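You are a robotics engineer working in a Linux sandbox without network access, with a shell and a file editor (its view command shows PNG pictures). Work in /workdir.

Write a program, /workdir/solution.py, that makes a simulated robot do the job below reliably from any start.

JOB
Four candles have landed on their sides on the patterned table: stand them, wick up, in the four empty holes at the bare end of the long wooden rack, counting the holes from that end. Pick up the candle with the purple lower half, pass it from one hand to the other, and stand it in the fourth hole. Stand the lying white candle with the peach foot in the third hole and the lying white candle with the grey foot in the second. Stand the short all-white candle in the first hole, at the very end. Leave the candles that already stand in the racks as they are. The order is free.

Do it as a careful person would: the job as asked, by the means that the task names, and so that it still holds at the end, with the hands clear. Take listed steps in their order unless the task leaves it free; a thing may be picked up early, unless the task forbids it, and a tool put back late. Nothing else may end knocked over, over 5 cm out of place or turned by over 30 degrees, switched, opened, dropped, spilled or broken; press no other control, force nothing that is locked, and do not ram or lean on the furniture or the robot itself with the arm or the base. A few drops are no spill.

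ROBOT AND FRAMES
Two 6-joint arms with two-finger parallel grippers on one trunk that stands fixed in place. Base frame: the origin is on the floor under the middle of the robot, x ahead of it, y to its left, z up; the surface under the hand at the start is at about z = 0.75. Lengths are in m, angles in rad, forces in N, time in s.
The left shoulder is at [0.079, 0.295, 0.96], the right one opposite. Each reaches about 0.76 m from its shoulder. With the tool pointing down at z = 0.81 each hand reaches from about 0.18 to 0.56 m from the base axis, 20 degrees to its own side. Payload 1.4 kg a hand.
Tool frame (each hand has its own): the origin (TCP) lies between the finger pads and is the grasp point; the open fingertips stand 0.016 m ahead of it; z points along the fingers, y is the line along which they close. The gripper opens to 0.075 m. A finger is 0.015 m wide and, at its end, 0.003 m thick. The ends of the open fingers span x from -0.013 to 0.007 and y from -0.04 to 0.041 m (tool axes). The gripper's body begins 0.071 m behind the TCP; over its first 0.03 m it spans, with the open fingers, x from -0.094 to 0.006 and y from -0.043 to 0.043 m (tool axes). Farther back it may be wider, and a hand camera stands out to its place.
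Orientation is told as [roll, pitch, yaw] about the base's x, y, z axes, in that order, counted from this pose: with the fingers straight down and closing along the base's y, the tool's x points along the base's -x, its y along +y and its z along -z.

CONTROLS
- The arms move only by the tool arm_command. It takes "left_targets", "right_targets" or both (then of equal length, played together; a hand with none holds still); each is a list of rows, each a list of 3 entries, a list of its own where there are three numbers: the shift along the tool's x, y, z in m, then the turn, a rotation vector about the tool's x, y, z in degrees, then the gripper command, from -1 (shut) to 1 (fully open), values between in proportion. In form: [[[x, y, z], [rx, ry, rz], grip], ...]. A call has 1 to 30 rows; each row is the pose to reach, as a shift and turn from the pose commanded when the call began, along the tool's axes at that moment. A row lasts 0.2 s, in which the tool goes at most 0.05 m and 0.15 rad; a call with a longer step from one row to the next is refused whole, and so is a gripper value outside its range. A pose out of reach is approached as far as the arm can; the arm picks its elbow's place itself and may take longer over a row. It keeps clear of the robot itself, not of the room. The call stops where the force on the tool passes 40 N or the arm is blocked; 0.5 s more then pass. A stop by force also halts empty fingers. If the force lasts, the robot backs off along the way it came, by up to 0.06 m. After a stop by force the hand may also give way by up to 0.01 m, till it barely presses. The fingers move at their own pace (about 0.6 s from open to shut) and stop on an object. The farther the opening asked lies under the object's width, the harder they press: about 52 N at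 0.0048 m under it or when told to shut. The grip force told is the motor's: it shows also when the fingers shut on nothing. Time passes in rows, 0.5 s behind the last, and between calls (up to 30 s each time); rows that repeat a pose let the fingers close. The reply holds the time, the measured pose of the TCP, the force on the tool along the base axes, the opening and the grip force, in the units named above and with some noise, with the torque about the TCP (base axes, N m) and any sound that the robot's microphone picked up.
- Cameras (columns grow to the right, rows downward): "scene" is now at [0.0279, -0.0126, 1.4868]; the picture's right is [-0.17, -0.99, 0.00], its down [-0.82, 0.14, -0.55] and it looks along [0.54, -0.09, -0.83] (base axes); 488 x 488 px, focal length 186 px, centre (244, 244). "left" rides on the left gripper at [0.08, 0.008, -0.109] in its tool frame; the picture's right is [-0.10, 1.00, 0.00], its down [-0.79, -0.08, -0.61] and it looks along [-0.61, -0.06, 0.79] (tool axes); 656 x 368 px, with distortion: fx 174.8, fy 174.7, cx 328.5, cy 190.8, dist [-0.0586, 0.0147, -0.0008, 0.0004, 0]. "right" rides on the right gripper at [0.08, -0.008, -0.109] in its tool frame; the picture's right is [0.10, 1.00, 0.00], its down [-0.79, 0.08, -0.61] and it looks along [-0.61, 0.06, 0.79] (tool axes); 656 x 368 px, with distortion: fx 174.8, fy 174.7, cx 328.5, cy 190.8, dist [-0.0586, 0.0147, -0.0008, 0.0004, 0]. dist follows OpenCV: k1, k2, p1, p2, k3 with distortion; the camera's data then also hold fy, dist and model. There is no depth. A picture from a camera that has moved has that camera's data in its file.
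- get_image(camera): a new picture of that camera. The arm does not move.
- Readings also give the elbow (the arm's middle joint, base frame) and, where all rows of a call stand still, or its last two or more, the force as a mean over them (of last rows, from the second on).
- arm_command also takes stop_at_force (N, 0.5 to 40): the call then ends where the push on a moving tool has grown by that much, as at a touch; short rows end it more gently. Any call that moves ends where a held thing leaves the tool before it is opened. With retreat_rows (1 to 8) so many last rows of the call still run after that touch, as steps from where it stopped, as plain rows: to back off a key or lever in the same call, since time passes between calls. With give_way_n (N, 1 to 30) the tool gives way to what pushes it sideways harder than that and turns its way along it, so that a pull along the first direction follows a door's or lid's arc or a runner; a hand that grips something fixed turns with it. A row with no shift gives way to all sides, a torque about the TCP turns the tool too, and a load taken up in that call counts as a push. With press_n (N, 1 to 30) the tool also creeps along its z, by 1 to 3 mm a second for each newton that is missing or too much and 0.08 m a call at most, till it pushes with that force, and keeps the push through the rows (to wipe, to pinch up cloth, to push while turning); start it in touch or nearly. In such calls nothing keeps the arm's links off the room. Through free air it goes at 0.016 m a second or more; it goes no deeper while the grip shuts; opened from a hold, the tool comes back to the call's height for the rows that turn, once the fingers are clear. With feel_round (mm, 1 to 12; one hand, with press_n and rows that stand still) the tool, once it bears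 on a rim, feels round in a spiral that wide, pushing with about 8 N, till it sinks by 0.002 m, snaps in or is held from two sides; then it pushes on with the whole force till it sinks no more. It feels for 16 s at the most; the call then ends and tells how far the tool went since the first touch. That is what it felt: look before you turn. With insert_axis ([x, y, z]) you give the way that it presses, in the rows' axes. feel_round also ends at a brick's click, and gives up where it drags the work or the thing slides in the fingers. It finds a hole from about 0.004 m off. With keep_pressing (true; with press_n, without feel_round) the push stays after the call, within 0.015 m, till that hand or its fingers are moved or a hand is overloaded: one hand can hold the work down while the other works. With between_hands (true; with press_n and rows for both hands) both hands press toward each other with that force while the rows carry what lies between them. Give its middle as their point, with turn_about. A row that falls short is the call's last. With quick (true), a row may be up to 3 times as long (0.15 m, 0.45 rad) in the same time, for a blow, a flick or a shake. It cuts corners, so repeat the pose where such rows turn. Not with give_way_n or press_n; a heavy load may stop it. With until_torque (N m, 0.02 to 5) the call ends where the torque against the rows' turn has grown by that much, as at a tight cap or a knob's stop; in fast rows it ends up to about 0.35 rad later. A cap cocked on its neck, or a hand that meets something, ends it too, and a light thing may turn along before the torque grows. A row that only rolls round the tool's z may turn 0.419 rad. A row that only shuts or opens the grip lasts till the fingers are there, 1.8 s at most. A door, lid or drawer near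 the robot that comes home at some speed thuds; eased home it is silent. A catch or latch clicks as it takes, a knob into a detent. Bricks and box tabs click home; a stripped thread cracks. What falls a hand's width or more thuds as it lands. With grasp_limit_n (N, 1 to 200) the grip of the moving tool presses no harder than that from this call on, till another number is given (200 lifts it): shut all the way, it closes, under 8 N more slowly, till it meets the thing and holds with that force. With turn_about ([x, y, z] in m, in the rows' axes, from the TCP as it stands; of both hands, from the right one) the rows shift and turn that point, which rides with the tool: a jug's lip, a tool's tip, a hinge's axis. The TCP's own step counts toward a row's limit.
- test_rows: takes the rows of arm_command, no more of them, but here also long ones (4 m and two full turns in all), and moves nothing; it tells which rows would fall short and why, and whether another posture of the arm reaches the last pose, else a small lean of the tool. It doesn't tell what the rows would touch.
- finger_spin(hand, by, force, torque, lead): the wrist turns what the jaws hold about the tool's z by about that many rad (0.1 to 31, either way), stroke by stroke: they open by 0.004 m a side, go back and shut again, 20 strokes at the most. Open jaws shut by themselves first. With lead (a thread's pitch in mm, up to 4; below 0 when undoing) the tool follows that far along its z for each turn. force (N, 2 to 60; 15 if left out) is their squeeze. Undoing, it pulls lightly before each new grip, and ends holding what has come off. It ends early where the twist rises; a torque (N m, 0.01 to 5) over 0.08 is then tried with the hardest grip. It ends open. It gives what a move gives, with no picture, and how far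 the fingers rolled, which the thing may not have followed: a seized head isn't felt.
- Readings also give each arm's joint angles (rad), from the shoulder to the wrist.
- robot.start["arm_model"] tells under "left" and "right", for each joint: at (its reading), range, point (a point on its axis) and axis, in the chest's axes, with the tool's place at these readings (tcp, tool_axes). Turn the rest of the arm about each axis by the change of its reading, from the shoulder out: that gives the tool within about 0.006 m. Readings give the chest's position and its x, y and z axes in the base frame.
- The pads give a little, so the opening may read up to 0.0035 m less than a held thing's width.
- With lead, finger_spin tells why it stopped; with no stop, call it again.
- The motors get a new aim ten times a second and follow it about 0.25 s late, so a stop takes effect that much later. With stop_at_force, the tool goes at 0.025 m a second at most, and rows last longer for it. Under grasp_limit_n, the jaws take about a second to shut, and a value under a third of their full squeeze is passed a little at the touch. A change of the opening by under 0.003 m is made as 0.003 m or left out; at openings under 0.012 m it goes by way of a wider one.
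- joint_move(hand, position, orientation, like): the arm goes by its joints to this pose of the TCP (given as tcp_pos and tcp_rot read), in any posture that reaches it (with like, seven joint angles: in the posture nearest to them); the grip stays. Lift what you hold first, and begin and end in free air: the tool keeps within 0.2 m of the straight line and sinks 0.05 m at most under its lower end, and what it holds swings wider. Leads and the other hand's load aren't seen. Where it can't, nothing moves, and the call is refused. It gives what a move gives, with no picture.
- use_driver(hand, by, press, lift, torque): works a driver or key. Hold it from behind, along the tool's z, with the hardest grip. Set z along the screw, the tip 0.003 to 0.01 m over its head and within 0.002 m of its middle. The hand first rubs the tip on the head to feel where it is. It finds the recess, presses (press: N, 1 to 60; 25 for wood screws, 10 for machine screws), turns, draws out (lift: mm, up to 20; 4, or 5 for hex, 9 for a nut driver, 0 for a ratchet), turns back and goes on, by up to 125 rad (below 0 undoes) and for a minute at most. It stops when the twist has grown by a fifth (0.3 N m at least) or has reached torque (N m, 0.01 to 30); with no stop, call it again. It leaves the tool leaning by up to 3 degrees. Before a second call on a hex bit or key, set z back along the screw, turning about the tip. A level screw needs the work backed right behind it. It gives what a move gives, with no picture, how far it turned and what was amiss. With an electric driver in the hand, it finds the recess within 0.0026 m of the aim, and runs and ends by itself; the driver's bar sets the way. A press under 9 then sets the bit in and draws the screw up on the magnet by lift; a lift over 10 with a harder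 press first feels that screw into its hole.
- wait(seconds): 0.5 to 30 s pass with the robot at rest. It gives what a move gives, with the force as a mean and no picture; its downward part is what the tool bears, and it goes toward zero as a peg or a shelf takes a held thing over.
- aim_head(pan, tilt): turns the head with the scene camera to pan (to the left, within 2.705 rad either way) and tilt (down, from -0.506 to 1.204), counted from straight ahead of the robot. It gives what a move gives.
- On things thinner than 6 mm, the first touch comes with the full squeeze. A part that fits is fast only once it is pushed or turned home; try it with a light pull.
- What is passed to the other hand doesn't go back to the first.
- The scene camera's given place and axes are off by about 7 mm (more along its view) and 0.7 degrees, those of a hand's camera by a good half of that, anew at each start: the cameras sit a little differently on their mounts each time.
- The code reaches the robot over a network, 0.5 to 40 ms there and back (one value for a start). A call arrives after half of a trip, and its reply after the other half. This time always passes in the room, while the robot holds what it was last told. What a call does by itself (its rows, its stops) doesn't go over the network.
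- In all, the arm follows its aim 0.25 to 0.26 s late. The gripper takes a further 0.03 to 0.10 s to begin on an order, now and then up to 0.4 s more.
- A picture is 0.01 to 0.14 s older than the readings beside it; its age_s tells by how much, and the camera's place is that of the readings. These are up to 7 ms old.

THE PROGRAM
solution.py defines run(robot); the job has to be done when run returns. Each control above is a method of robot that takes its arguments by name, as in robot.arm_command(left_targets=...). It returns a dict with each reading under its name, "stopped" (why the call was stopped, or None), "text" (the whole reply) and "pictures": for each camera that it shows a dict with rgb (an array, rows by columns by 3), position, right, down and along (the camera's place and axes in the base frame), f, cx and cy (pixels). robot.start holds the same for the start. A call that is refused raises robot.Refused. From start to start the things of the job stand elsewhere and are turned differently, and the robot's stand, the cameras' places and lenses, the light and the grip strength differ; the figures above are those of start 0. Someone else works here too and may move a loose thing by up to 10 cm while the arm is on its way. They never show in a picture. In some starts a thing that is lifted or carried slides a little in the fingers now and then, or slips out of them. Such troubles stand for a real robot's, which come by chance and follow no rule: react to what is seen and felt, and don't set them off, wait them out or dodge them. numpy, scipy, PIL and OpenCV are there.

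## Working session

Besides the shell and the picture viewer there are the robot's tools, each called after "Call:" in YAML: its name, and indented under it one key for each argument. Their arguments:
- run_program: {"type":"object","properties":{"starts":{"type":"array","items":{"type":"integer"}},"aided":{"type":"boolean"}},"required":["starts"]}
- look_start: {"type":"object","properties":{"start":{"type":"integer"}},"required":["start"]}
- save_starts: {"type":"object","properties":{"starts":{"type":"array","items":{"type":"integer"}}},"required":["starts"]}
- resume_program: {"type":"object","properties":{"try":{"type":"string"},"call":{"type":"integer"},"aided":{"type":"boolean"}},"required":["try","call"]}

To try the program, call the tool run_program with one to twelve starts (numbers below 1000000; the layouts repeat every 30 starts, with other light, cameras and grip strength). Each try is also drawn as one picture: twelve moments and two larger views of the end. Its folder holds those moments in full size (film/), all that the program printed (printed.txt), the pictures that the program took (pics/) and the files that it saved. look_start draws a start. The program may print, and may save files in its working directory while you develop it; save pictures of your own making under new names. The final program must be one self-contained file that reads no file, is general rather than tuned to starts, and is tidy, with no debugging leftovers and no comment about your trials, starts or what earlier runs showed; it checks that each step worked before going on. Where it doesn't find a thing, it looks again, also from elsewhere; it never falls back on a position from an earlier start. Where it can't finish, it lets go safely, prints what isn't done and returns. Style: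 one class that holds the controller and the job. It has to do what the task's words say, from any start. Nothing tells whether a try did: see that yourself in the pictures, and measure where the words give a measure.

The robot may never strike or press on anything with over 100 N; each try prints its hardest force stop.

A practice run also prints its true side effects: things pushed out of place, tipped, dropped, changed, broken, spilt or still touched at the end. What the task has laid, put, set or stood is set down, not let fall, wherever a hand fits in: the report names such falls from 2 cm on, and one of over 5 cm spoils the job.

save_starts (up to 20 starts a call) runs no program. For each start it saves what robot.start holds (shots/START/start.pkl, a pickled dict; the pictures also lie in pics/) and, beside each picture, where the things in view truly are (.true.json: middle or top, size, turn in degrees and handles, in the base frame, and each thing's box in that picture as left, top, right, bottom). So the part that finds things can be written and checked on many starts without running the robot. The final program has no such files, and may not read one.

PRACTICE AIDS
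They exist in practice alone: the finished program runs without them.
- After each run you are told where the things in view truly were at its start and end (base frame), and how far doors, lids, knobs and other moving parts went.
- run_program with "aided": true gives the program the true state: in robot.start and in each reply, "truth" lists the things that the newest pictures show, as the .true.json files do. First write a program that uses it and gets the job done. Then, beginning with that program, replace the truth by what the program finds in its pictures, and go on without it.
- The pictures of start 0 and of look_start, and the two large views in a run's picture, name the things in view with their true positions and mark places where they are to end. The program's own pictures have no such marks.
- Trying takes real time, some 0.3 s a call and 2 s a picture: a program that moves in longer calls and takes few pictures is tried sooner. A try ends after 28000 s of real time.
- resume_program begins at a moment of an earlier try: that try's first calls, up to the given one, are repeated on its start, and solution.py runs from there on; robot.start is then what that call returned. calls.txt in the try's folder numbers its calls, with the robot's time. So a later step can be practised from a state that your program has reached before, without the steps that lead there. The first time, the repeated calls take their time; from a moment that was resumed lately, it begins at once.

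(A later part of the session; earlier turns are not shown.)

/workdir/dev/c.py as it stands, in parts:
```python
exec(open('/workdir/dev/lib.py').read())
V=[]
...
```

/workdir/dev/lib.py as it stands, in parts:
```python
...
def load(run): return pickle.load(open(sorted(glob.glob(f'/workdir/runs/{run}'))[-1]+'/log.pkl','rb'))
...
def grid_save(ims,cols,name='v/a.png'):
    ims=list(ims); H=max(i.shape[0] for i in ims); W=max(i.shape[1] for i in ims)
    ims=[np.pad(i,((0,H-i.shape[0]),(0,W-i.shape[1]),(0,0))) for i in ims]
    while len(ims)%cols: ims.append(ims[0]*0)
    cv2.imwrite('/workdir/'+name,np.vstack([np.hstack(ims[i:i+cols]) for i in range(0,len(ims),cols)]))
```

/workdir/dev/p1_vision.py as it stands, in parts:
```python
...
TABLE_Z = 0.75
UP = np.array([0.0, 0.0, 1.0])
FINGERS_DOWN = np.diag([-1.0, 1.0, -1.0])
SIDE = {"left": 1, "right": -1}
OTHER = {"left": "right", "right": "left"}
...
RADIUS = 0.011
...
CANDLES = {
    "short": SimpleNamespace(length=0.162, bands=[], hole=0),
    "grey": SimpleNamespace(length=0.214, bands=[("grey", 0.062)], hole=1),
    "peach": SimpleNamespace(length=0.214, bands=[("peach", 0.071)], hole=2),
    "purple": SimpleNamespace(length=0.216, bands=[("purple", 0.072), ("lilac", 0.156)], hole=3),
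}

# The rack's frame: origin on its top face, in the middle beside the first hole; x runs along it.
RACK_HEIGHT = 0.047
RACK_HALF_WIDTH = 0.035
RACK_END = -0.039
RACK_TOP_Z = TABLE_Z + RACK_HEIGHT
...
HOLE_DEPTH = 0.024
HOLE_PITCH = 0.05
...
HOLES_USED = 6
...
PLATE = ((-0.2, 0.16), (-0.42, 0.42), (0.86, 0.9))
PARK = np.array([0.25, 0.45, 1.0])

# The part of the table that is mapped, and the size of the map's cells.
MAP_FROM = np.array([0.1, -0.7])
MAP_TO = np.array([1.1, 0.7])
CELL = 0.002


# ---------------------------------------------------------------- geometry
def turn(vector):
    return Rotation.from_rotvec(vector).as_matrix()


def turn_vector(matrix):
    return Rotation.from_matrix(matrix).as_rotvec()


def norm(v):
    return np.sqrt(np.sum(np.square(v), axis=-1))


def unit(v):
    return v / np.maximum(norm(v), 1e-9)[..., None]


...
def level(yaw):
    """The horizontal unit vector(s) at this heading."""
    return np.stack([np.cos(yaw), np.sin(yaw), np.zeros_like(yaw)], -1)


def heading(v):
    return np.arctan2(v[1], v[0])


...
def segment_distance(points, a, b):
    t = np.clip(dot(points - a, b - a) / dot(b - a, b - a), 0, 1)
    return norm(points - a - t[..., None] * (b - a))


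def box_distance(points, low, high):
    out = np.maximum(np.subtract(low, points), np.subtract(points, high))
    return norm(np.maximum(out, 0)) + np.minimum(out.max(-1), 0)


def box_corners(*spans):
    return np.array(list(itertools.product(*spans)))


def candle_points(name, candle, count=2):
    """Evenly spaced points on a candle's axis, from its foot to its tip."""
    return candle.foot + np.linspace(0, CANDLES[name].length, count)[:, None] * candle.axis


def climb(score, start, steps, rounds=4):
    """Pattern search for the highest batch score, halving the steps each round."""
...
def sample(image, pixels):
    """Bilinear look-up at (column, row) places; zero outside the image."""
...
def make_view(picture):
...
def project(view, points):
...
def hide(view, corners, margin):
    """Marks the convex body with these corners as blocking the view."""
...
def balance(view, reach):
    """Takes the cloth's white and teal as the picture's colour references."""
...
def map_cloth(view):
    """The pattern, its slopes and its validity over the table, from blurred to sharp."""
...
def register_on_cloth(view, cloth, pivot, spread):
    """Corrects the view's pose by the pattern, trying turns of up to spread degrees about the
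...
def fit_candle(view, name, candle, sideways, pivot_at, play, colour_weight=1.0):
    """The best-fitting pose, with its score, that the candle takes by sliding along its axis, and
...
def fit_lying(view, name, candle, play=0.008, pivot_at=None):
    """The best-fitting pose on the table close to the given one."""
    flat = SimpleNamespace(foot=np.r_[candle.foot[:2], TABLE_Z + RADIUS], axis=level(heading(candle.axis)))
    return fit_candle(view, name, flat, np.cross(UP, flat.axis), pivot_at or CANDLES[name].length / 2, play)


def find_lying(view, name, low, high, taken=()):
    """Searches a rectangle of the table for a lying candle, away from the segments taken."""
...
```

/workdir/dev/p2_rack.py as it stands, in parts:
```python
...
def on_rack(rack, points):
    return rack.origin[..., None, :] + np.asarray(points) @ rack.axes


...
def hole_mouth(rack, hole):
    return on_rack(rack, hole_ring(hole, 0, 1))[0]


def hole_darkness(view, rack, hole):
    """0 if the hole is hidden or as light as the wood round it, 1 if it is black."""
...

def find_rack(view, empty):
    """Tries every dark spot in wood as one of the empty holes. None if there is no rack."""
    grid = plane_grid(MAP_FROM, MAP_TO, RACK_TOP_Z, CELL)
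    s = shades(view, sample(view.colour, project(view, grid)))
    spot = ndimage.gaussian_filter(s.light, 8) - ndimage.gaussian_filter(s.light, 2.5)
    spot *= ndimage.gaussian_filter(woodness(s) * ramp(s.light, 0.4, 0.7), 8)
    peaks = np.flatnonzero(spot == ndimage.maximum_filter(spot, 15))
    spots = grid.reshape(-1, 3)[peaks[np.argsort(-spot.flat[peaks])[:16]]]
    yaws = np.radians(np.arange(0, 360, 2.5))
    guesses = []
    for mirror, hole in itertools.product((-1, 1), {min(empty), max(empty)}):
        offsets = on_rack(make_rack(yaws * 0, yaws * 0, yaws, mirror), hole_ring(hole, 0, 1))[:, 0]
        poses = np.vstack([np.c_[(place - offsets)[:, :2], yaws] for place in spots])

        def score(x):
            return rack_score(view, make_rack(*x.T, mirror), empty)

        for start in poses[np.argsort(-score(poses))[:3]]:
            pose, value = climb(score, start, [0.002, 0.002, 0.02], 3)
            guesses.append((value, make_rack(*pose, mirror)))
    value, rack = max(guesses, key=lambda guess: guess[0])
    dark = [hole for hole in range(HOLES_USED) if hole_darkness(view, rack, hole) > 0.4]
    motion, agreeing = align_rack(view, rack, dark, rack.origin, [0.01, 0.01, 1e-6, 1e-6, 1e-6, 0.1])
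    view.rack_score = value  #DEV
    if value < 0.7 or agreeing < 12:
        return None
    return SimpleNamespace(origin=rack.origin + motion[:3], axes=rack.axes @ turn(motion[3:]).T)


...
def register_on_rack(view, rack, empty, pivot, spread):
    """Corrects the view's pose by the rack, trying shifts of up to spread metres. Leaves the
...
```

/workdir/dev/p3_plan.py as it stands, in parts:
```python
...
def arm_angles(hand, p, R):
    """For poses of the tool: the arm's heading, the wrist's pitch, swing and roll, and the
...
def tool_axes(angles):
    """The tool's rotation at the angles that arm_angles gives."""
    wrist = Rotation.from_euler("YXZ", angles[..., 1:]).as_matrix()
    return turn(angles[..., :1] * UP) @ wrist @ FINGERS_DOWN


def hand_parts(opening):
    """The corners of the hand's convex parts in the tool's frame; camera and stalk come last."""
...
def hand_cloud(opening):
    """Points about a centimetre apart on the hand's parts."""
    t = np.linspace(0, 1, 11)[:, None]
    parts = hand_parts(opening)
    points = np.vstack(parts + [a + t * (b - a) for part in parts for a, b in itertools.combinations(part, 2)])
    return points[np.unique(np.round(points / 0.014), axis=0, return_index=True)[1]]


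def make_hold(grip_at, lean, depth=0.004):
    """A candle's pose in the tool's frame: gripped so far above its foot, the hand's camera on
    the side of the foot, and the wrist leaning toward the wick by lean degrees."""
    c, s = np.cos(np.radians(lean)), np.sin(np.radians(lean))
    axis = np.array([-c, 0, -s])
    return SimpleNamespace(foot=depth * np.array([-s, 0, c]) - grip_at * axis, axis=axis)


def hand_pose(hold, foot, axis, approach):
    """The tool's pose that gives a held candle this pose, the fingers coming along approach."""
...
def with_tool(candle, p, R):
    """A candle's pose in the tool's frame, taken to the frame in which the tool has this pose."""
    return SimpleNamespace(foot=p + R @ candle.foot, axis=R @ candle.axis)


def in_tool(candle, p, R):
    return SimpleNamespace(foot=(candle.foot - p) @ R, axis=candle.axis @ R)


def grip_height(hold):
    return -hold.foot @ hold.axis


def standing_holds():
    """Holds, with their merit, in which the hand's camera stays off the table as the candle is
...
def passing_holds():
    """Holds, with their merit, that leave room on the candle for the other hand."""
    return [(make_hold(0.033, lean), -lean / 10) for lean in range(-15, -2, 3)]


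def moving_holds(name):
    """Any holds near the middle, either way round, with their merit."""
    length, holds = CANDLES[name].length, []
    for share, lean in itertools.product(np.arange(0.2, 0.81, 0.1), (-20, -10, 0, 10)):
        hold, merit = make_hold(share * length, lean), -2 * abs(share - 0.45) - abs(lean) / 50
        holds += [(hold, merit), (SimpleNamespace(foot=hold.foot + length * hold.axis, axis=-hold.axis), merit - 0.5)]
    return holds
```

```bash
cd /workdir; python - <<'E'
s=open('dev/p3_plan.py').read()
s=s.replace('''def make_hold(grip_at, lean, depth=0.004):''','''def find_fingers(view, p, R, opening):
    """How far, along the tool's axes, the dark fingers lie from where the tool's pose puts them
    in the hand's own picture, and how clearly they show (up to 1)."""
    z = np.arange(-0.034, 0.015, 0.004)
    outer = np.c_[z * 0 + 0.005, np.interp(z, [-0.034, -0.01, 0.014], [0.0178, 0.008, 0.0036]), z]
    inner = np.linspace([-0.007, 0.0008, 0.016], [-0.0414, 0.0028, -0.0192], len(z))
    edges = [(edge + [0, opening / 2, 0]) * [1, side, 1] for side in (-1, 1) for edge in (outer, inner)]
    outward = np.array([-1, 1, 1, -1])[:, None, None] * [0, 0.0012, 0]
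    light = np.log(view.rgb.max(2) + 10)

    def score(shifts):
        beside, on = (sample(light, project(view, p + (edges + way + shifts[:, None, None]) @ R.T))
                      for way in (outward, -outward))
        return np.tanh(2 * (beside - on)).mean((1, 2))

    shifts = box_corners(*[np.arange(-0.014, 0.015, 0.002)] * 3)
    return climb(score, shifts[np.argmax(score(shifts))], [0.001] * 3, 3)


def make_hold(grip_at, lean, depth=0.006):''')
open('dev/p3_plan.py','w').write(s)
s=open('dev/p2_rack.py').read()
s=s.replace('''def find_rack(view, empty):
    """Tries every dark spot in wood as one of the empty holes. None if there is no rack."""''','''def find_rack(view, empty, height_leeway=1e-6):
    """Tries every dark spot in wood as one of the empty holes. None if there is no rack."""''')
s=s.replace("[0.01, 0.01, 1e-6, 1e-6, 1e-6, 0.1]","[0.03, 0.03, height_leeway, 1e-6, 1e-6, 0.1]")
open('dev/p2_rack.py','w').write(s)
E
cat > dev/p4_job.py <<'E'


# ---------------------------------------------------------------- the controller and the job

class CandleJob:
    """A step that doesn't work raises RuntimeError; the table is then surveyed and the candle
    tried again."""

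    def __init__(self, robot):
        self.robot = robot
        self.state = robot.start
        self.arms = {hand: self.new_arm(hand) for hand in SIDE}
        self.head_error = None
        self.cloth = None
        self.rack = None
        self.empty = [kind.hole for kind in CANDLES.values()]
        self.lying = {}
        self.standing = set()
        self.receiver = None

    def new_arm(self, hand):
        """What is kept about an arm; shift and twist take its reading to its true pose."""
        p, R = self.reading(hand)
        view = make_view(self.state["pictures"][hand])
        return SimpleNamespace(command=(p, R), opening=self.width(hand), shift=np.zeros(3), twist=np.eye(3),
                               lens_at=(view.p - p) @ R, lens_axes=R.T @ view.R, lens_trust=0.5,
                               located=False, carries=None, hold=None)

    # ---- readings

    def reading(self, hand):
        angles = Rotation.from_euler("xyz", self.state[f"{hand}_tcp_rot"])
        return np.array(self.state[f"{hand}_tcp_pos"]), angles.as_matrix() @ FINGERS_DOWN

    def width(self, hand):
        return self.state[f"{hand}_grip_width"]

    def pose(self, hand):
        p, R = self.reading(hand)
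        return p + self.arms[hand].shift, R @ self.arms[hand].twist

    def as_reading(self, hand, p, R):
        return p - self.arms[hand].shift, R @ self.arms[hand].twist.T

    def carried(self, hand):
        return with_tool(self.arms[hand].hold, *self.pose(hand))

    # ---- moving

    def send(self, hand, commands, stride=0.03):
        """Leads the arm through these commands, and checks that it and its load got there."""
        arm = self.arms[hand]
        path = [arm.command]
        for p, R in commands:
            p0, R0 = path[-1]
            swing = turn_vector(R0.T @ R)
            count = int(max(norm(p - p0) / stride, norm(swing) / 0.12)) + 1
            path += [(p0 + (p - p0) * k / count, R0 @ turn(swing * k / count)) for k in range(1, count + 1)]
        grip = float(np.clip(2 * arm.opening / FULL_OPENING - 1, -1, 1))
        for first in range(1, len(path), 24):
            (p0, R0), part = arm.command, path[first:first + 24]
            rows = [[((p - p0) @ R0).tolist(), np.degrees(turn_vector(R0.T @ R)).tolist(), grip] for p, R in part]
            self.state = self.robot.arm_command(**{f"{hand}_targets": rows})
            arm.command = part[-1]
            p, R = self.reading(hand)
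            astray = norm(p - part[-1][0]) > 0.035 or norm(turn_vector(R.T @ part[-1][1])) > 0.2
            if self.state["stopped"] or astray:
                arm.command = p, R
                raise RuntimeError(f"the {hand} arm stopped short ({self.state['stopped']})")
            if arm.carries and self.width(hand) < HELD_WIDTHS[0]:
                raise RuntimeError(f"the candle left the {hand} hand")

    def move(self, hand, p, R, stride=0.02):
        self.send(hand, [self.as_reading(hand, p, R)], stride)

    def nudge(self, hand, shift, swing=np.zeros(3), stride=0.01):
        """Adds a shift and a turn to the command, which also makes up for the arm's lag."""
        p, R = self.arms[hand].command
        self.send(hand, [(p + shift, turn(swing) @ R)], stride)

    def set_fingers(self, hand, opening):
        self.arms[hand].opening = opening
        self.send(hand, [self.arms[hand].command] * 2)

    def lag(self, hand):
        """How far the hand stays above its command; it grows as the hand bears on something."""
        return self.reading(hand)[0][2] - self.arms[hand].command[0][2]

    def joint_room(self, hand, p, R):
        return arm_angles(hand, *self.as_reading(hand, p, R))[1]

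    def clearance(self, points, ignore=None):
        """Each point's distance from the plate, the rack and the candles, lying or standing."""
        local = (points - self.rack.origin) @ self.rack.axes.T
        gaps = [box_distance(points, *np.transpose(PLATE)),
                box_distance(local, [RACK_END, -RACK_HALF_WIDTH, -1], [2, RACK_HALF_WIDTH, 0]),
                box_distance(local, [(HOLES_USED - 0.4) * HOLE_PITCH, -0.04, -1], [2, 0.04, 0.21])]
        for hole in set(range(HOLES_USED)) - set(self.empty):
            mouth = hole_mouth(self.rack, hole)
            gaps.append(segment_distance(points, mouth, mouth + 0.19 * UP) - RADIUS - 0.06 * local[..., 2])
        for name in set(self.lying) - {ignore}:
            gaps.append(segment_distance(points, *candle_points(name, self.lying[name])) - RADIUS)
        return np.min(gaps, 0)

    def travel(self, hand, p, R):
        """Goes to a pose through free air, by the flattest of a set of arcs that keeps clear."""
        arm, (p0, R0) = self.arms[hand], self.pose(hand)
        start, end = (arm_angles(hand, *self.as_reading(hand, *pose))[0] for pose in ((p0, R0), (p, R)))
        count = int(max(norm(p - p0) / 0.025, norm(end - start) / 0.11)) + 3
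        t = np.linspace(0, 1, count + 1)[1:, None]
        axes = tool_axes(start + t * (end - start)) @ arm.twist
        body = hand_cloud(round(max(self.width(hand), arm.opening), 2))
        thickness = np.zeros(len(body))
        if arm.carries:
            body = np.vstack([body, candle_points(arm.carries, arm.hold, 15)])
            thickness = np.r_[thickness, [RADIUS] * 15]

        def arc(bulge):
            return p0 + t * (p - p0) + np.sin(np.pi * t) * bulge

        def cost(bulge):
            points = arc(bulge)[:, None] + body @ axes.transpose(0, 2, 1)
            gaps = (np.minimum(self.clearance(points), points[..., 2] - TABLE_Z) - thickness).min(1)
            tight = np.maximum(0.08 - self.joint_room(hand, arc(bulge), axes), 0)
            return 400 * np.sum(np.maximum(0.03 - gaps, 0) ** 2) + 20 * np.sum(tight ** 2) + norm(bulge - 0.02 * UP)

        bulge = min(box_corners((-0.07, -0.035, 0, 0.035), (-0.05, 0, 0.05), (0, 0.03, 0.07, 0.12)), key=cost)
        note('travel', hand, p, bulge, cost(bulge))  #DEV
        self.send(hand, list(zip(*self.as_reading(hand, arc(bulge), axes))), 0.04)

    def park(self, hand):
        place = PARK * [1, SIDE[hand], 1]
        self.arms[hand].opening = FULL_OPENING
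        if self.rack is None:
            self.move(hand, place, FINGERS_DOWN, 0.03)
        elif norm(self.pose(hand)[0] - place) > 0.05:
            self.travel(hand, place, FINGERS_DOWN)

    # ---- looking

    def picture(self, camera):
        """A view from where the camera is believed to be, with the robot's own parts hidden."""
        view = make_view(self.robot.get_image(camera=camera)["pictures"][camera])
        if camera in self.arms:
            p, R = self.pose(camera)
            view.p, view.R = p + R @ self.arms[camera].lens_at, R @ self.arms[camera].lens_axes
        else:
            hide(view, box_corners(*PLATE), 1)
        for hand, arm in self.arms.items():
            p, R = self.pose(hand)
            parts = hand_parts(self.width(hand))[:-2 if hand == camera else None]
            if arm.carries:
                parts.append(np.vstack(parts[:4]))
            for part in parts:
                hide(view, p + part @ R.T, 2 if hand == camera else 5)
        balance(view, 0.6 if camera in self.arms else 1.3)
        record(self, camera, view)  #DEV
        return view

    def trust(self, hand, view):
        """Takes the hand's true pose from its registered view."""
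        arm, (p, R) = self.arms[hand], self.reading(hand)
        seen = view.R @ arm.lens_axes.T
        arm.shift, arm.twist = view.p - seen @ arm.lens_at - p, R.T @ seen
        if not self.arms[OTHER[hand]].located:
            self.arms[OTHER[hand]].shift = arm.shift
        arm.located = True

    def look(self, hand):
        """The hand's view, registered on the cloth."""
        arm, view = self.arms[hand], self.picture(hand)
        if self.width(hand) > 0.07:
            error, trust = find_fingers(view, *self.pose(hand), self.width(hand))
            if trust > arm.lens_trust:
                arm.lens_at, arm.lens_trust = arm.lens_at - error, trust
        pivot = self.pose(hand)[0]
        if not any(register_on_cloth(view, self.cloth, pivot, spread) for spread in (2 if arm.located else 8, 12)):
            note('cloth match', view.match)  #DEV
            raise RuntimeError(f"the {hand} camera doesn't recognise the cloth")
        self.trust(hand, view)
        note('look', hand, view.match, arm.shift * 1000, np.degrees(turn_vector(arm.twist)))  #DEV
        return view

    def search(self, view, name):
        """Looks for a candle all over the table; notes where it lies if it is found."""
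        taken = [candle_points(other, candle) for other, candle in self.lying.items() if other != name]
        taken += [on_rack(self.rack, [[RACK_END + RADIUS, y, RADIUS - RACK_HEIGHT], [1, y, RADIUS - RACK_HEIGHT]])
                  for y in np.arange(-0.03, 0.031, 0.015)]
        candle = find_lying(view, name, *WORK_AREA, taken)
        note('search', name, candle.foot, np.degrees(heading(candle.axis)), candle.score)  #DEV
        if candle.score > 0.1:
            self.lying[name] = candle
        return candle.score > 0.1

    def survey(self):
        """With both hands parked, finds the cloth, the rack and the candles from the head."""
        for hand in SIDE:
            self.park(hand)
        view = self.picture("scene")
        if self.head_error is None:
            # The known spacing of the holes tells how high the camera truly is.
            rack = find_rack(view, self.empty, 0.02)
            if rack is None:
                raise RuntimeError("the rack isn't found")
            self.head_error = (rack.origin[2] - RACK_TOP_Z) * view.R[:, 2] / view.R[2, 2]
        view.p = view.p - self.head_error
        self.cloth = map_cloth(view)
        self.rack = (self.empty and find_rack(view, self.empty)) or self.rack
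        self.empty = [hole for hole in range(HOLES_USED) if hole_darkness(view, self.rack, hole) > 0.45]
        note('rack', self.rack.origin, self.rack.axes[0], view.rack_score, self.empty, self.head_error)  #DEV
        self.standing = {name for name, kind in CANDLES.items() if kind.hole not in self.empty}
        self.lying = {}
        for name in ("purple", "peach", "grey", "short"):
            if name not in self.standing:
                self.search(view, name)

    def look_down_on(self, hand, place):
        """The hand's view from well above a place on the table."""
        def cost(p):
            gap = self.clearance(p + hand_cloud(FULL_OPENING) @ FINGERS_DOWN).min()
            return norm(p - above) + 10 * max(0.03 - gap, 0) + max(0.1 - self.joint_room(hand, p, FINGERS_DOWN), 0)

        above = np.r_[place[:2], TABLE_Z + 0.14]
        self.arms[hand].opening = FULL_OPENING
        self.travel(hand, min(above + box_corners(np.arange(-0.2, 0.15, 0.02), [0], (0, 0.05)), key=cost), FINGERS_DOWN)
        return self.look(hand)

    def follow_hold(self, hand, view):
        """Measures anew where the candle sits between the fingers."""
        arm, (p, R) = self.arms[hand], self.pose(hand)
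        fit = fit_candle(view, arm.carries, self.carried(hand), R[:, 1], grip_height(arm.hold) / 2, 0.002, 0.3)
        note('hold', hand, in_tool(fit, p, R).foot * 1000, in_tool(fit, p, R).axis, fit.score)  #DEV
        arm.hold = in_tool(fit, p, R)

    def look_at_rack(self, hand, view, spread):
        """Registers the view on the rack, past the carried candle."""
        candle, (p, R), free = self.carried(hand), self.pose(hand), view.free.copy()
        ring = level(np.arange(12) * np.pi / 6)[:, :2] @ [R[:, 1], np.cross(R[:, 1], candle.axis)] * RADIUS
        hide(view, np.vstack([candle.foot + ring, candle.foot + 0.1 * candle.axis + ring]), 1)
        if not any(register_on_rack(view, self.rack, self.empty, p, reach) for reach in (spread, 0.021)):
            raise RuntimeError("the rack isn't where it was")
        view.free = free
        self.trust(hand, view)

    # ---- picking up

    def plan_grasp(self, name, hands, holds):
        """The best hand and hold, of those given, for the candle where it lies; or None."""
        candle, plans = self.lying[name], []
        for hand, (hold, merit) in itertools.product(hands, holds):
            p, R = hand_pose(hold, candle.foot, candle.axis, -UP)
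            room = min(self.joint_room(hand, p + height * UP, R) for height in (-0.01, 0.04))
            gap = min(self.clearance(p + height * UP + hand_cloud(GRASP_OPENING) @ R.T, name).min()
                      for height in (0, 0.04))
            if room > 0.03 and gap > 0.003:
                merit += 3 * min(room, 0.1) + 100 * min(gap, 0.008) + 0.2 * room + SIDE[hand] * p[1]
                plans.append(SimpleNamespace(hand=hand, hold=hold, merit=merit))
                plans[-1].info = (round(room, 2), round(gap, 3), round(grip_height(hold), 3), np.degrees(np.arcsin(-hold.axis[2])).round())  #DEV
        return max(plans, key=lambda plan: plan.merit, default=None)

    def pick_up(self, name):
        """Picks the candle up for what it needs next. Returns the hand and that next step."""
        hands = [self.receiver] if name == "purple" and self.receiver else list(SIDE)
        if name == "purple" and not self.receiver:
            purposes = [(passing_holds(), self.pass_over)]
        else:
            purposes = [(standing_holds(), self.stand)]
        purposes.append((moving_holds(name), self.lay_down))

        def choose():
            for holds, step in purposes:
                plan = self.plan_grasp(name, hands, holds)
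                if plan:
                    note('plan', name, plan.hand, step.__name__, plan.info)  #DEV
                    return plan.hand, plan.hold, step
            raise RuntimeError("no hand can get at the candle")

        hand, looked = choose()[0], None
        while hand != looked:
            hands = hands if looked is None else [hand]
            self.park(OTHER[hand])
            view = self.look_down_on(hand, candle_points(name, self.lying[name]).mean(0))
            if not self.search(view, name):
                raise RuntimeError("the candle isn't where it was")
            looked, (hand, hold, step) = hand, choose()
        self.grasp(hand, name, hold)
        return hand, step

    def grasp(self, hand, name, hold):
        """Goes down round the candle, looking on the way that it stays put, and lifts it."""
        arm = self.arms[hand]

        def locate(play, least_score):
            before = self.lying[name]
            candle = fit_lying(self.look(hand), name, before, play, grip_height(hold) / 2 if arm.carries else None)
            note('locate', (candle.foot - before.foot) * 1000, np.degrees(heading(candle.axis)), candle.score)  #DEV
            if candle.score < least_score:
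                raise RuntimeError("the candle isn't where it was")
            self.lying[name] = candle
            return hand_pose(hold, candle.foot, candle.axis, -UP)

        p, R = hand_pose(hold, self.lying[name].foot, self.lying[name].axis, -UP)
        arm.opening = GRASP_OPENING
        self.travel(hand, p + 0.04 * UP, R)
        p, R = locate(0.008, 0.1)
        now = self.pose(hand)
        self.nudge(hand, p + 0.008 * UP - now[0], turn_vector(R @ now[1].T))
        p, R = locate(0.006, 0.1)
        self.nudge(hand, p - 0.004 * UP - self.pose(hand)[0])
        self.set_fingers(hand, 0)
        if not HELD_WIDTHS[0] < self.width(hand) < HELD_WIDTHS[1]:
            raise RuntimeError("the fingers missed the candle")
        arm.carries, arm.hold = name, hold
        self.lying[name] = self.carried(hand)
        locate(0.004, 0.0)
        arm.hold = in_tool(self.lying.pop(name), *self.pose(hand))
        note('grasped', arm.hold.foot * 1000, arm.hold.axis, 'planned', hold.foot * 1000, 'lag', self.lag(hand), self.width(hand))  #DEV
        self.nudge(hand, 0.04 * UP)

    # ---- passing over and laying down

    def pass_over(self, giver):
        """Passes the candle to the other hand, low over the table, and has that hand stand it."""
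        taker, name = OTHER[giver], self.arms[giver].carries
        axis = np.array([np.cos(0.35), 0, np.sin(0.35)])
        foot, across = np.array([0.3, -0.03, 0.85]), np.array([0.0, 1.0, 0.0])
        approach = {hand: np.cross(across, axis) - 1.4 * SIDE[hand] * across for hand in SIDE}
        hold = make_hold(0.09, 22, 0.002)
        self.travel(giver, *hand_pose(self.arms[giver].hold, foot, axis, approach[giver]))
        self.follow_hold(giver, self.look(giver))
        candle = self.carried(giver)
        p, R = hand_pose(hold, candle.foot, candle.axis, approach[taker])
        self.travel(taker, p - 0.06 * unit(approach[taker]), R)
        for distance in (0.025, 0, 0):
            view = self.look(taker)
            now = self.pose(taker)
            fit = fit_candle(view, name, candle, now[1][:, 1], 0.09, 0.006)
            note('taker sees', (fit.foot - candle.foot) * 1000, fit.axis - candle.axis, fit.score, (now[0] - p) * 1000)  #DEV
            p, R = hand_pose(hold, fit.foot, fit.axis, approach[taker])
            self.arms[taker].opening = GRASP_OPENING
            self.nudge(taker, p - distance * unit(approach[taker]) - now[0], turn_vector(R @ now[1].T))
        self.set_fingers(taker, 0)
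        if not HELD_WIDTHS[0] < self.width(taker) < HELD_WIDTHS[1]:
            raise RuntimeError("the fingers missed the candle")
        self.arms[taker].carries, self.receiver = name, taker
        self.follow_hold(giver, self.look(giver))
        view = self.look(taker)
        self.arms[taker].hold = in_tool(self.carried(giver), *self.pose(taker))
        note('passed', self.arms[taker].hold.foot * 1000, self.arms[taker].hold.axis, 'planned', hold.foot * 1000, hold.axis)  #DEV
        self.follow_hold(taker, view)
        self.let_go(giver, -0.06 * unit(approach[giver]))
        self.park(giver)
        self.stand(taker)

    def let_go(self, hand, retreat):
        self.arms[hand].carries = None
        self.set_fingers(hand, RELEASE_OPENING)
        self.nudge(hand, retreat)

    def lay_down(self, hand):
        raise RuntimeError("not yet")

    # ---- standing up

    def plan_approach(self, hand, mouth):
        """The level direction from which the hand best reaches a hole."""
        def merit(yaw):
            p, R = hand_pose(self.arms[hand].hold, mouth - HOLE_DEPTH * UP, UP, level(yaw))
            gap = min(self.clearance(p - back * level(yaw) + hand_cloud(RELEASE_OPENING) @ R.T).min()
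                      for back in (0, 0.05))
            return 100 * min(gap, 0.018) + 5 * min(self.joint_room(hand, p, R), 0.3) - abs(yaw + 0.2 * SIDE[hand])

        return level(max(np.radians(np.arange(-60, 61, 4)), key=merit))

    def stand(self, hand):
        """Stands the carried candle in its hole and lets go."""
        arm, name = self.arms[hand], self.arms[hand].carries
        mouth = hole_mouth(self.rack, CANDLES[name].hole)
        approach = self.plan_approach(hand, mouth)
        self.travel(hand, *hand_pose(arm.hold, mouth + 0.06 * (UP - approach), unit(UP + 0.25 * approach), approach))
        view = self.look(hand)
        self.follow_hold(hand, view)
        self.look_at_rack(hand, view, 0.009)
        self.move(hand, *hand_pose(arm.hold, mouth + 0.025 * UP, UP, approach))
        for step in range(30):
            view = self.picture(hand)
            if (self.carried(hand).foot - mouth)[2] > 0.006:
                self.follow_hold(hand, view)
            self.look_at_rack(hand, view, 0.003 if step else 0.009)
            candle, (p, R) = self.carried(hand), self.pose(hand)
            miss, height = (candle.foot - mouth) * [1, 1, 0], (candle.foot - mouth)[2]
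            note_insertion(self, hand, view, mouth)  #DEV
            if height < -0.008:
                break
            sink = max(0.4 * (height - 0.001), 0.001) if norm(miss) > 0.001 or height > 0.006 else 0.005
            swing = 0.7 * np.cross(candle.axis, UP) * (height > 0.008)
            self.nudge(hand, np.cross(swing, p - candle.foot) - 0.8 * miss - sink * UP, swing)
        else:
            raise RuntimeError("the candle doesn't go into its hole")
        self.nudge(hand, -(HOLE_DEPTH + height + 0.004) * UP, stride=0.005)
        note('seated', (self.carried(hand).foot - mouth) * 1000, self.lag(hand))  #DEV
        self.let_go(hand, -0.06 * approach + 0.015 * UP)
        self.empty.remove(CANDLES[name].hole)

    # ---- the job

    def run(self):
        self.state = self.robot.aim_head(pan=0, tilt=0.72)
        for _ in range(8):
            self.survey()
            waiting = [name for name in ORDER if name not in self.standing]
            if not waiting:
                break
            try:
                hand, step = self.pick_up(waiting[0])
                step(hand)
            except RuntimeError as setback:
                print(f"{waiting[0]} candle: {setback}")
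                for hand, arm in self.arms.items():
                    if arm.carries and self.width(hand) > HELD_WIDTHS[0]:
                        return
                    arm.carries = None
                    if self.pose(hand)[0][2] < 0.8:
                        self.nudge(hand, 0.04 * UP)


def run(robot):
    CandleJob(robot).run()
E
python - <<'E'
s=open('/workdir/dev/p1_vision.py').read()
s=s.replace('''PARK = np.array([0.25, 0.45, 1.0])
''','''PARK = np.array([0.25, 0.45, 1.0])

FULL_OPENING = 0.075
GRASP_OPENING = 0.05
RELEASE_OPENING = 0.04
HELD_WIDTHS = (0.015, 0.027)
''').replace('''CELL = 0.002
''','''CELL = 0.002
WORK_AREA = ((0.18, -0.5), (0.7, 0.5))
''').replace('''hole=3),
}
''','''hole=3),
}
# The back row comes first, so that no hand has to reach between two standing candles.
ORDER = ("short", "peach", "grey", "purple")
''')
open('/workdir/dev/p1_vision.py','w').write(s)
E
cat > dev/shim.py <<'E'


# ======== development recorder
import pickle, copy, traceback, sys
np.set_printoptions(precision=3, suppress=True, linewidth=250)
LOG, NOTES, LAST, CALLS, TRUTH = [], [], {}, [], {}
TN={'short':'short candle','grey':'grey dipped candle','peach':'peach dipped candle','purple':'lilac dipped candle'}
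HN=['last free rack hole','fifth free rack hole','fourth free rack hole','third free rack hole']
def _f(a):
    if isinstance(a,(float,np.floating)): return f'{a:.3f}'
    if isinstance(a,np.ndarray): return '['+' '.join(f'{x:.1f}' if abs(a).max()>1.05 else f'{x:.3f}' for x in a.ravel())+']'
    if isinstance(a,tuple): return '('+' '.join(map(_f,a))+')'
    return str(a)
def note(*a):
    NOTES.append(f'c{len(CALLS)} p{len(LOG)-1} '+' '.join(map(_f,a)))
    open('notes.txt','a').write(NOTES[-1]+'\n')
_print=print
def print(*a): note('PRINT',*a); _print(*a)
def record(job,camera,view):
    st={k:copy.deepcopy(v) for k,v in vars(job).items() if k not in('robot','state','cloth')}
    LOG.append(dict(cam=camera,pic=LAST['pic'],truth=LAST['truth'],call=len(CALLS),job=st,tag=[f.name for f in traceback.extract_stack()[-6:-2]],
                    r={k:v for k,v in job.state.items() if k not in('pictures','arm_model')}))
def note_insertion(job,hand,view,mouth):
    c=job.carried(hand); name=job.arms[hand].carries; o=['ins',(c.foot-mouth)*1000,'tilt',np.degrees(c.axis[:2])*1.0001,'n',int(view.match),'lag',round(job.lag(hand)*1000)]
    T={t['name']:t for t in LAST['truth'] or []}; h=HN[CANDLES[name].hole]
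    if TN[name] in T and h in TRUTH:
        t=T[TN[name]]; e=c.foot+c.axis*t['size'][2]/2-mouth-(np.array(t['centre'])-TRUTH[h]['top']-[0,0,0.024]); o+=['err',e*1000.01,'truetilt',t['tilt']]
    note(*o)
class Recorder:
    def __init__(s,robot):
        s._r=robot; s.Refused=robot.Refused; s.start={k:v for k,v in robot.start.items() if k!='truth'}
    def __getattr__(s,name):
        def call(**kw):
            r=dict(getattr(s._r,name)(**kw)); truth=r.pop('truth',None)
            CALLS.append((name,kw,{k:v for k,v in r.items() if k!='pictures'}))
            if name=='get_image':
                LAST.update(pic=r['pictures'][kw['camera']],truth=truth); TRUTH.update({t['name']:t for t in truth or []})
            extra={k:v for k,v in r.items() if k not in s.start and 'allow' not in k and 'mean' not in k}
            if extra or r.get('stopped'): note('REPLY',r.get('stopped'),extra)
            return r
        return call
def run(robot):
    try: CandleJob(Recorder(robot)).run()
    except Exception: print(traceback.format_exc()[-900:])
    finally: pickle.dump(LOG,open('log.pkl','wb')); pickle.dump(CALLS,open('moves.pkl','wb'))
E
cat > dev/build.py <<'E'
import glob,sys
s=''.join(open(f).read() for f in sorted(glob.glob('/workdir/dev/p[0-9]_*.py')))
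if 'final' in sys.argv: s=''.join(l for l in s.splitlines(True) if '#DEV' not in l)
else:
    s+=open('/workdir/dev/shim.py').read()
    for f in sys.argv[1:]: s+=open(f).read()
compile(s,'s','exec'); open('/workdir/solution.py','w').write(s); print(len(s.splitlines()),'lines')
E
echo "def note(*a): pass
def record(*a): pass" >> dev/lib.py
python dev/build.py
```

```text
1198 lines
```

Call:
run_program:
  starts: [7]
  aided: true

```text
start 7: the program ran to its end; ended at 109 s after 104 calls; force stops 0; side effects: candle blank is still touched; picture: runs/009_start7/film.png
truly, at the start (base frame, m): lilac dipped candle middle [0.383, -0.15, 0.761], turned 90.0 degrees; third free rack hole top [0.482, 0.068, 0.773], turned 90.0 degrees; drying block middle [1.676, -1.034, 0.823], turned 90.0 degrees; peach dipped candle middle [0.349, 0.167, 0.761], turned 90.0 degrees; fourth free rack hole top [0.512, 0.018, 0.773], turned 90.0 degrees; grey dipped candle middle [0.349, 0.067, 0.761], turned 90.0 degrees; fifth free rack hole top [0.482, -0.032, 0.773], turned 90.0 degrees; short candle middle [0.357, -0.05, 0.761], turned 90.0 degrees; last free rack hole top [0.512, -0.082, 0.773], turned 90.0 degrees; dotted candle middle [0.475, 0.267, 0.875], turned 159.0 degrees; mint dipped candle middle [0.499, 0.231, 0.875], turned 161.0 degrees; gold dot candle middle [0.512, 0.118, 0.886], turned -150.0 degrees; copper painted candle middle [0.497, 0.297, 0.876], turned 160.0 degrees; cloud pattern candle middle [0.472, 0.339, 0.875], turned 157.0 degrees; spotted candle middle [0.498, 0.364, 0.878], turned 159.0 degrees; end drying rack middle [0.498, 0.15, 0.773], turned 90.0 degrees
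truly, at the end (base frame, m): lilac dipped candle middle [0.383, -0.15, 0.761], turned 90.0 degrees; third free rack hole top [0.482, 0.068, 0.773], turned 90.0 degrees; drying block middle [1.676, -1.034, 0.823], turned 90.0 degrees; peach dipped candle middle [0.513, 0.018, 0.886], turned 97.0 degrees; fourth free rack hole top [0.512, 0.018, 0.773], turned 90.0 degrees; grey dipped candle middle [0.345, 0.073, 0.786], turned 89.0 degrees; fifth free rack hole top [0.482, -0.032, 0.773], turned 90.0 degrees; short candle middle [0.511, -0.081, 0.86], turned 113.0 degrees; last free rack hole top [0.512, -0.082, 0.773], turned 90.0 degrees; end drying rack middle [0.498, 0.15, 0.773], turned 90.0 degrees; gold dot candle middle [0.512, 0.118, 0.886], turned -150.0 degrees; mint dipped candle middle [0.499, 0.231, 0.875], turned 161.0 degrees; dotted candle middle [0.475, 0.267, 0.875], turned 159.0 degrees; copper painted candle middle [0.497, 0.297, 0.876], turned 160.0 degrees; plastic pot middle [0.394, 0.377, 0.775], turned 90.0 degrees; cloud pattern candle middle [0.472, 0.339, 0.875], turned 157.0 degrees
grey candle: not yet
```

```bash
cd /workdir; cat runs/009_start7/notes.txt; wc -l dev/p*.py
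```

```text
c4 p-1 REPLY None {'taken': ''}
c4 p0 rack [0.494 -0.062 0.797] [-0.004 1.000 0.000] 1.387 [0, 1, 2, 3, 5] [-0.001 -0.000 0.001]
c4 p0 search purple [0.266 -0.132 0.761] 0.000 0.368
c4 p0 search peach [0.229 0.184 0.761] 0.904 0.421
c4 p0 search grey [0.224 0.084 0.761] 0.877 0.441
c4 p0 search short [0.266 -0.032 0.761] 0.585 0.495
c4 p0 plan short right stand (0.170 0.010 0.064 24.000)
c4 p0 travel right [0.347 -0.031 0.890] [0.000 0.000 0.030] 0.010
c6 p0 REPLY None {'taken': ''}
c6 p1 look right 0.965 [-2.4 15.5 -2.1] [0.068 0.034 -0.815]
c6 p1 search short [0.267 -0.032 0.761] 0.251 0.504
c6 p1 plan short right stand (0.190 0.009 0.064 24.000)
c6 p1 travel right [0.331 -0.032 0.807] [0.000 0.000 0.030] 0.022
c8 p1 REPLY None {'taken': ''}
c8 p2 look right 0.956 [-2.6 16.9 -2.5] [0.193 -0.477 -0.832]
c8 p2 locate [0.494 -0.440 0.000] 0.435 0.472
c10 p2 REPLY None {'taken': ''}
c10 p3 look right 0.947 [-1.2 17.3 -2.9] [0.051 -0.522 -0.843]
c10 p3 locate [0.152 -0.149 0.000] 0.435 0.142
c13 p3 REPLY None {'taken': ''}
c13 p4 look right 0.945 [-1.2 16.6 -2.9] [0.168 -0.565 -0.811]
c13 p4 locate [-2.7 -1.7 0.1] 1.256 0.191
c13 p4 grasped [58.6 -1.0 32.5] [-0.915 0.012 -0.404] planned [56.0 0.0 31.5] lag 0.008 0.021
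c14 p4 travel right [0.461 -0.072 0.923] [-0.035 0.000 0.030] 0.065
c16 p4 REPLY None {'taken': ''}
c16 p5 look right 0.895 [-4.5 19.8 -2.3] [-0.6 0.3 -1.4]
c16 p5 hold right [59.2 -0.8 32.7] [-0.915 0.000 -0.404] 0.127
c18 p5 REPLY None {'taken': ''}
c18 p6 hold right [60.5 -1.8 33.3] [-0.914 0.040 -0.404] 0.123
c18 p6 ins [-3.7 1.3 24.0] tilt [0.1 2.3] n 119 lag 0 err [-3.5 0.7 -0.6] truetilt 1
c20 p6 REPLY None {'taken': ''}
c20 p7 hold right [60.3 -0.7 33.2] [-0.915 0.005 -0.404] 0.104
c20 p7 ins [1.4 -0.8 16.7] tilt [-0.256 -0.861] n 119 lag 1 err [-2.0 -0.1 0.2] truetilt 1
c22 p7 REPLY None {'taken': ''}
c22 p8 hold right [59.6 -2.1 32.9] [-0.914 0.040 -0.404] 0.121
c22 p8 ins [0.4 -4.5 9.6] tilt [-0.3 1.6] n 113 lag 0 err [-3.0 0.9 0.1] truetilt 1
c24 p8 REPLY None {'taken': ''}
c24 p9 hold right [65.9 -1.4 35.7] [-0.914 0.022 -0.404] 0.112
c24 p9 ins [1.5 0.3 -1.0] tilt [-0.015 -0.346] n 96 lag 0 err [-2.6 0.8 -6.5] truetilt 1
c26 p9 REPLY None {'taken': ''}
c26 p10 ins [1.4 0.2 -1.2] tilt [-0.127 -0.457] n 96 lag 1 err [-1.8 0.6 -6.7] truetilt 1
c28 p10 REPLY None {'taken': ''}
c28 p11 ins [0.1 -0.4 -3.2] tilt [-0.056 -0.395] n 96 lag 0 err [-2.0 1.0 -6.7] truetilt 1
c30 p11 REPLY None {'taken': ''}
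c30 p12 ins [1.2 0.2 -6.1] tilt [-0.257 -0.509] n 96 lag 1 err [-2.2 0.4 -6.6] truetilt 1
c32 p12 REPLY None {'taken': ''}
c32 p13 ins [1.3 0.2 -6.4] tilt [-0.511 -0.684] n 95 lag 2 err [-1.5 1.2 -6.9] truetilt 1
c34 p13 REPLY None {'taken': ''}
c34 p14 ins [1.0 0.1 -6.6] tilt [-0.675 -0.801] n 96 lag 3 err [-2.0 0.9 -7.1] truetilt 2
c36 p14 REPLY None {'taken': ''}
c36 p15 ins [2.1 1.1 -6.5] tilt [-1.2 -1.2] n 95 lag 8 err [-1.8 0.3 -7.1] truetilt 2
c38 p15 REPLY None {'taken': ''}
c38 p16 ins [2.2 1.3 -6.6] tilt [-1.4 -1.4] n 92 lag 9 err [-1.9 1.2 -7.1] truetilt 2
c40 p16 REPLY None {'taken': ''}
c40 p17 ins [1.9 1.1 -6.7] tilt [-1.7 -1.6] n 95 lag 10 err [-1.6 0.8 -7.3] truetilt 3
c42 p17 REPLY None {'taken': ''}
c42 p18 ins [1.4 0.8 -6.7] tilt [-2.0 -1.7] n 93 lag 10 err [-1.7 1.2 -7.3] truetilt 3
c44 p18 REPLY None {'taken': ''}
c44 p19 ins [1.0 0.6 -6.8] tilt [-2.2 -1.8] n 94 lag 11 err [-1.3 0.9 -6.4] truetilt 3
c46 p19 REPLY None {'taken': ''}
c46 p20 ins [-2.6 -2.4 -6.3] tilt [-2.1 -1.7] n 94 lag 10 err [-2.8 -1.0 -3.9] truetilt 3
c48 p20 REPLY None {'taken': ''}
c48 p21 ins [-1.8 -0.2 -13.4] tilt [-1.7 -1.7] n 91 lag 7 err [-1.4 1.3 -6.9] truetilt 3
c49 p21 seated [-1.8 0.5 -28.1] 0.007
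c51 p21 travel right [0.250 -0.450 1.000] [0.000 0.000 0.030] 0.010
c53 p21 REPLY None {'taken': ''}
c53 p22 rack [0.494 -0.062 0.797] [-0.005 1.000 0.000] 1.362 [1, 2, 3, 5] [-0.001 -0.000 0.001]
c53 p22 search purple [0.266 -0.132 0.761] 0.000 0.369
c53 p22 search peach [0.229 0.184 0.761] 0.904 0.422
c53 p22 search grey [0.224 0.084 0.761] 0.877 0.440
c53 p22 plan peach left stand (0.570 0.013 0.084 15.000)
c53 p22 travel left [0.316 0.186 0.890] [0.000 0.000 0.030] 0.010
c55 p22 REPLY None {'taken': ''}
c55 p23 look left 0.965 [-2.3 25.1 -1.3] [-3.0 1.3 1.4]
c55 p23 search peach [0.230 0.186 0.761] 0.403 0.483
c55 p23 plan peach left stand (0.610 0.011 0.084 15.000)
c55 p23 travel left [0.314 0.186 0.807] [0.000 0.000 0.030] 0.178
c57 p23 REPLY None {'taken': ''}
c57 p24 look left 0.947 [-1.9 23.5 -1.1] [-3.2 1.1 1.3]
c57 p24 locate [0.601 -0.187 0.000] 0.403 0.422
c59 p24 REPLY None {'taken': ''}
c59 p25 look left 0.938 [-1.7 22.8 -0.6] [-3.1 1.1 1.3]
c59 p25 locate [0.540 -0.063 0.000] 0.524 0.301
c62 p25 REPLY None {'taken': ''}
c62 p26 look left 0.933 [-1.5 23.1 -0.4] [-3.1 1.1 1.3]
c62 p26 locate [-1.7 -0.0 1.8] 0.365 0.203
c62 p26 grasped [81.8 -0.3 26.4] [-0.967 -0.000 -0.256] planned [79.6 0.0 27.5] lag 0.006 0.021
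c63 p26 travel left [0.465 0.042 0.941] [-0.070 0.000 0.070] 0.115
c65 p26 REPLY None {'taken': ''}
c65 p27 look left 0.877 [0.3 23.0 -8.5] [-2.2 1.8 3.2]
c65 p27 hold left [81.5 -0.5 26.3] [-0.966 0.013 -0.256] 0.156
c67 p27 REPLY None {'taken': ''}
c67 p28 hold left [81.2 -0.8 26.3] [-0.966 0.022 -0.256] 0.123
c67 p28 ins [-1.3 -3.7 23.4] tilt [0.866 0.250] n 22 lag 1 err [0.4 0.8 -1.2] truetilt 1
c69 p28 REPLY None {'taken': ''}
c69 p29 hold left [81.0 -0.3 26.2] [-0.966 0.012 -0.256] 0.120
c69 p29 ins [-0.7 0.7 13.6] tilt [0.347 -0.559] n 46 lag -1 err [0.976 0.638 0.128] truetilt 1
c71 p29 REPLY None {'taken': ''}
c71 p30 hold left [81.3 0.3 26.3] [-0.967 -0.002 -0.256] 0.126
c71 p30 ins [1.6 0.2 9.7] tilt [-0.232 -0.925] n 46 lag 0 err [1.1 0.3 0.2] truetilt 1
c73 p30 REPLY None {'taken': ''}
c73 p31 ins [0.3 1.9 5.7] tilt [-0.159 -0.681] n 47 lag 0 err [0.951 -0.427 0.224] truetilt 1
c75 p31 REPLY None {'taken': ''}
c75 p32 ins [-0.0 2.2 3.2] tilt [-0.127 -0.792] n 45 lag -1 err [0.748 -0.393 -0.342] truetilt 1
c77 p32 REPLY None {'taken': ''}
c77 p33 ins [-0.4 2.6 0.0] tilt [0.094 -0.943] n 35 lag -3 err [0.787 -0.282 -0.503] truetilt 1
c79 p33 REPLY None {'taken': ''}
c79 p34 ins [0.4 2.4 -0.0] tilt [-0.108 -0.886] n 32 lag -2 err [0.171 -0.373 -0.540] truetilt 1
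c81 p34 REPLY None {'taken': ''}
c81 p35 ins [0.6 1.9 -0.0] tilt [-0.166 -0.897] n 35 lag -1 err [0.319 0.135 -0.562] truetilt 1
c83 p35 REPLY None {'taken': ''}
c83 p36 ins [-0.9 1.0 -3.4] tilt [0.1 -1.1] n 46 lag -3 err [0.198 -0.088 0.128] truetilt 1
c85 p36 REPLY None {'taken': ''}
c85 p37 ins [-0.9 1.0 -5.2] tilt [0.2 -1.2] n 47 lag -4 err [0.411 -0.303 0.262] truetilt 1
c87 p37 REPLY None {'taken': ''}
c87 p38 ins [-0.0 -0.4 -6.4] tilt [0.1 -1.2] n 48 lag -4 err [0.248 0.251 0.094] truetilt 1
c89 p38 REPLY None {'taken': ''}
c89 p39 ins [-0.4 -0.1 -12.1] tilt [0.4 -1.3] n 48 lag -5 err [0.330 0.235 -0.601] truetilt 1
c90 p39 seated [1.2 -0.1 -24.1] -0.001
c92 p39 travel left [0.250 0.450 1.000] [0.000 0.000 0.030] 0.010
c94 p39 REPLY None {'taken': ''}
c94 p40 rack [0.464 -0.062 0.797] [-0.007 1.000 0.000] 1.365 [1, 3, 5] [-0.001 -0.000 0.001]
c94 p40 search purple [0.266 -0.132 0.761] 0.000 0.372
c94 p40 search grey [0.223 0.084 0.761] 0.881 0.434
c94 p40 plan grey left lay_down (0.810 0.025 0.086 0.000)
c94 p40 travel left [0.290 0.085 0.890] [0.000 0.000 0.030] 0.010
c96 p40 REPLY None {'taken': ''}
c96 p41 look left 0.975 [0.3 27.6 -3.6] [-3.5 0.4 1.4]
c96 p41 search grey [0.229 0.085 0.761] 0.660 0.458
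c96 p41 plan grey left lay_down (0.810 0.020 0.086 0.000)
c96 p41 travel left [0.315 0.086 0.807] [0.000 0.000 0.030] 0.070
c98 p41 REPLY None {'taken': ''}
c98 p42 look left 0.964 [-0.6 25.9 -3.5] [-3.6 0.5 1.6]
c98 p42 locate [1.2 0.3 0.0] 0.514 0.438
c100 p42 REPLY None {'taken': ''}
c100 p43 look left 0.957 [-0.7 25.8 -3.6] [-3.5 0.6 1.5]
c100 p43 locate [1.5 0.0 0.0] 0.514 0.240
c103 p43 REPLY None {'taken': ''}
c103 p44 look left 0.957 [-0.2 26.3 -3.4] [-3.5 0.6 1.5]
c103 p44 locate [1.4 1.3 3.4] -0.790 0.125
c103 p44 grasped [84.7 0.8 2.8] [-1.000 -0.019 -0.003] planned [85.6 0.0 6.0] lag 0.005 0.021
c104 p44 PRINT grey candle: not yet
  437 dev/p1_vision.py
  158 dev/p2_rack.py
  130 dev/p3_plan.py
  428 dev/p4_job.py
 1153 total
```

```bash
cd /workdir; cat > dev/crop.py <<'E'
exec(open('/workdir/dev/lib.py').read())
# crop.py RUN idx,idx [cols] [scale] [r0:r1,c0:c1]
log=load(sys.argv[1]); a=sys.argv[2:]+[None]*4
idx=[i for p in a[0].split(',') for i in (range(int(p.split('-')[0]),int(p.split('-')[1])+1) if '-' in p else [int(p)])]
sc=float(a[2] or 2); ims=[]
for i in idx:
    im=log[i]['pic']['rgb'][...,::-1]
    im=eval('im['+(a[3] or '0:190,280:380')+']') if log[i]['cam']!='scene' else im[220:488,60:428]
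    im=cv2.resize(im,None,fx=sc,fy=sc,interpolation=cv2.INTER_CUBIC if sc>1 else cv2.INTER_AREA); cv2.putText(im,f"{i}{log[i]['cam'][0]}",(3,im.shape[0]-6),0,0.6,(0,0,255),2); ims.append(im)
grid_save(ims,int(a[1] or 8))
E
python dev/crop.py 009_start7 4-9,14,20,26-30,33,36,39
```

```text
(no output)
```

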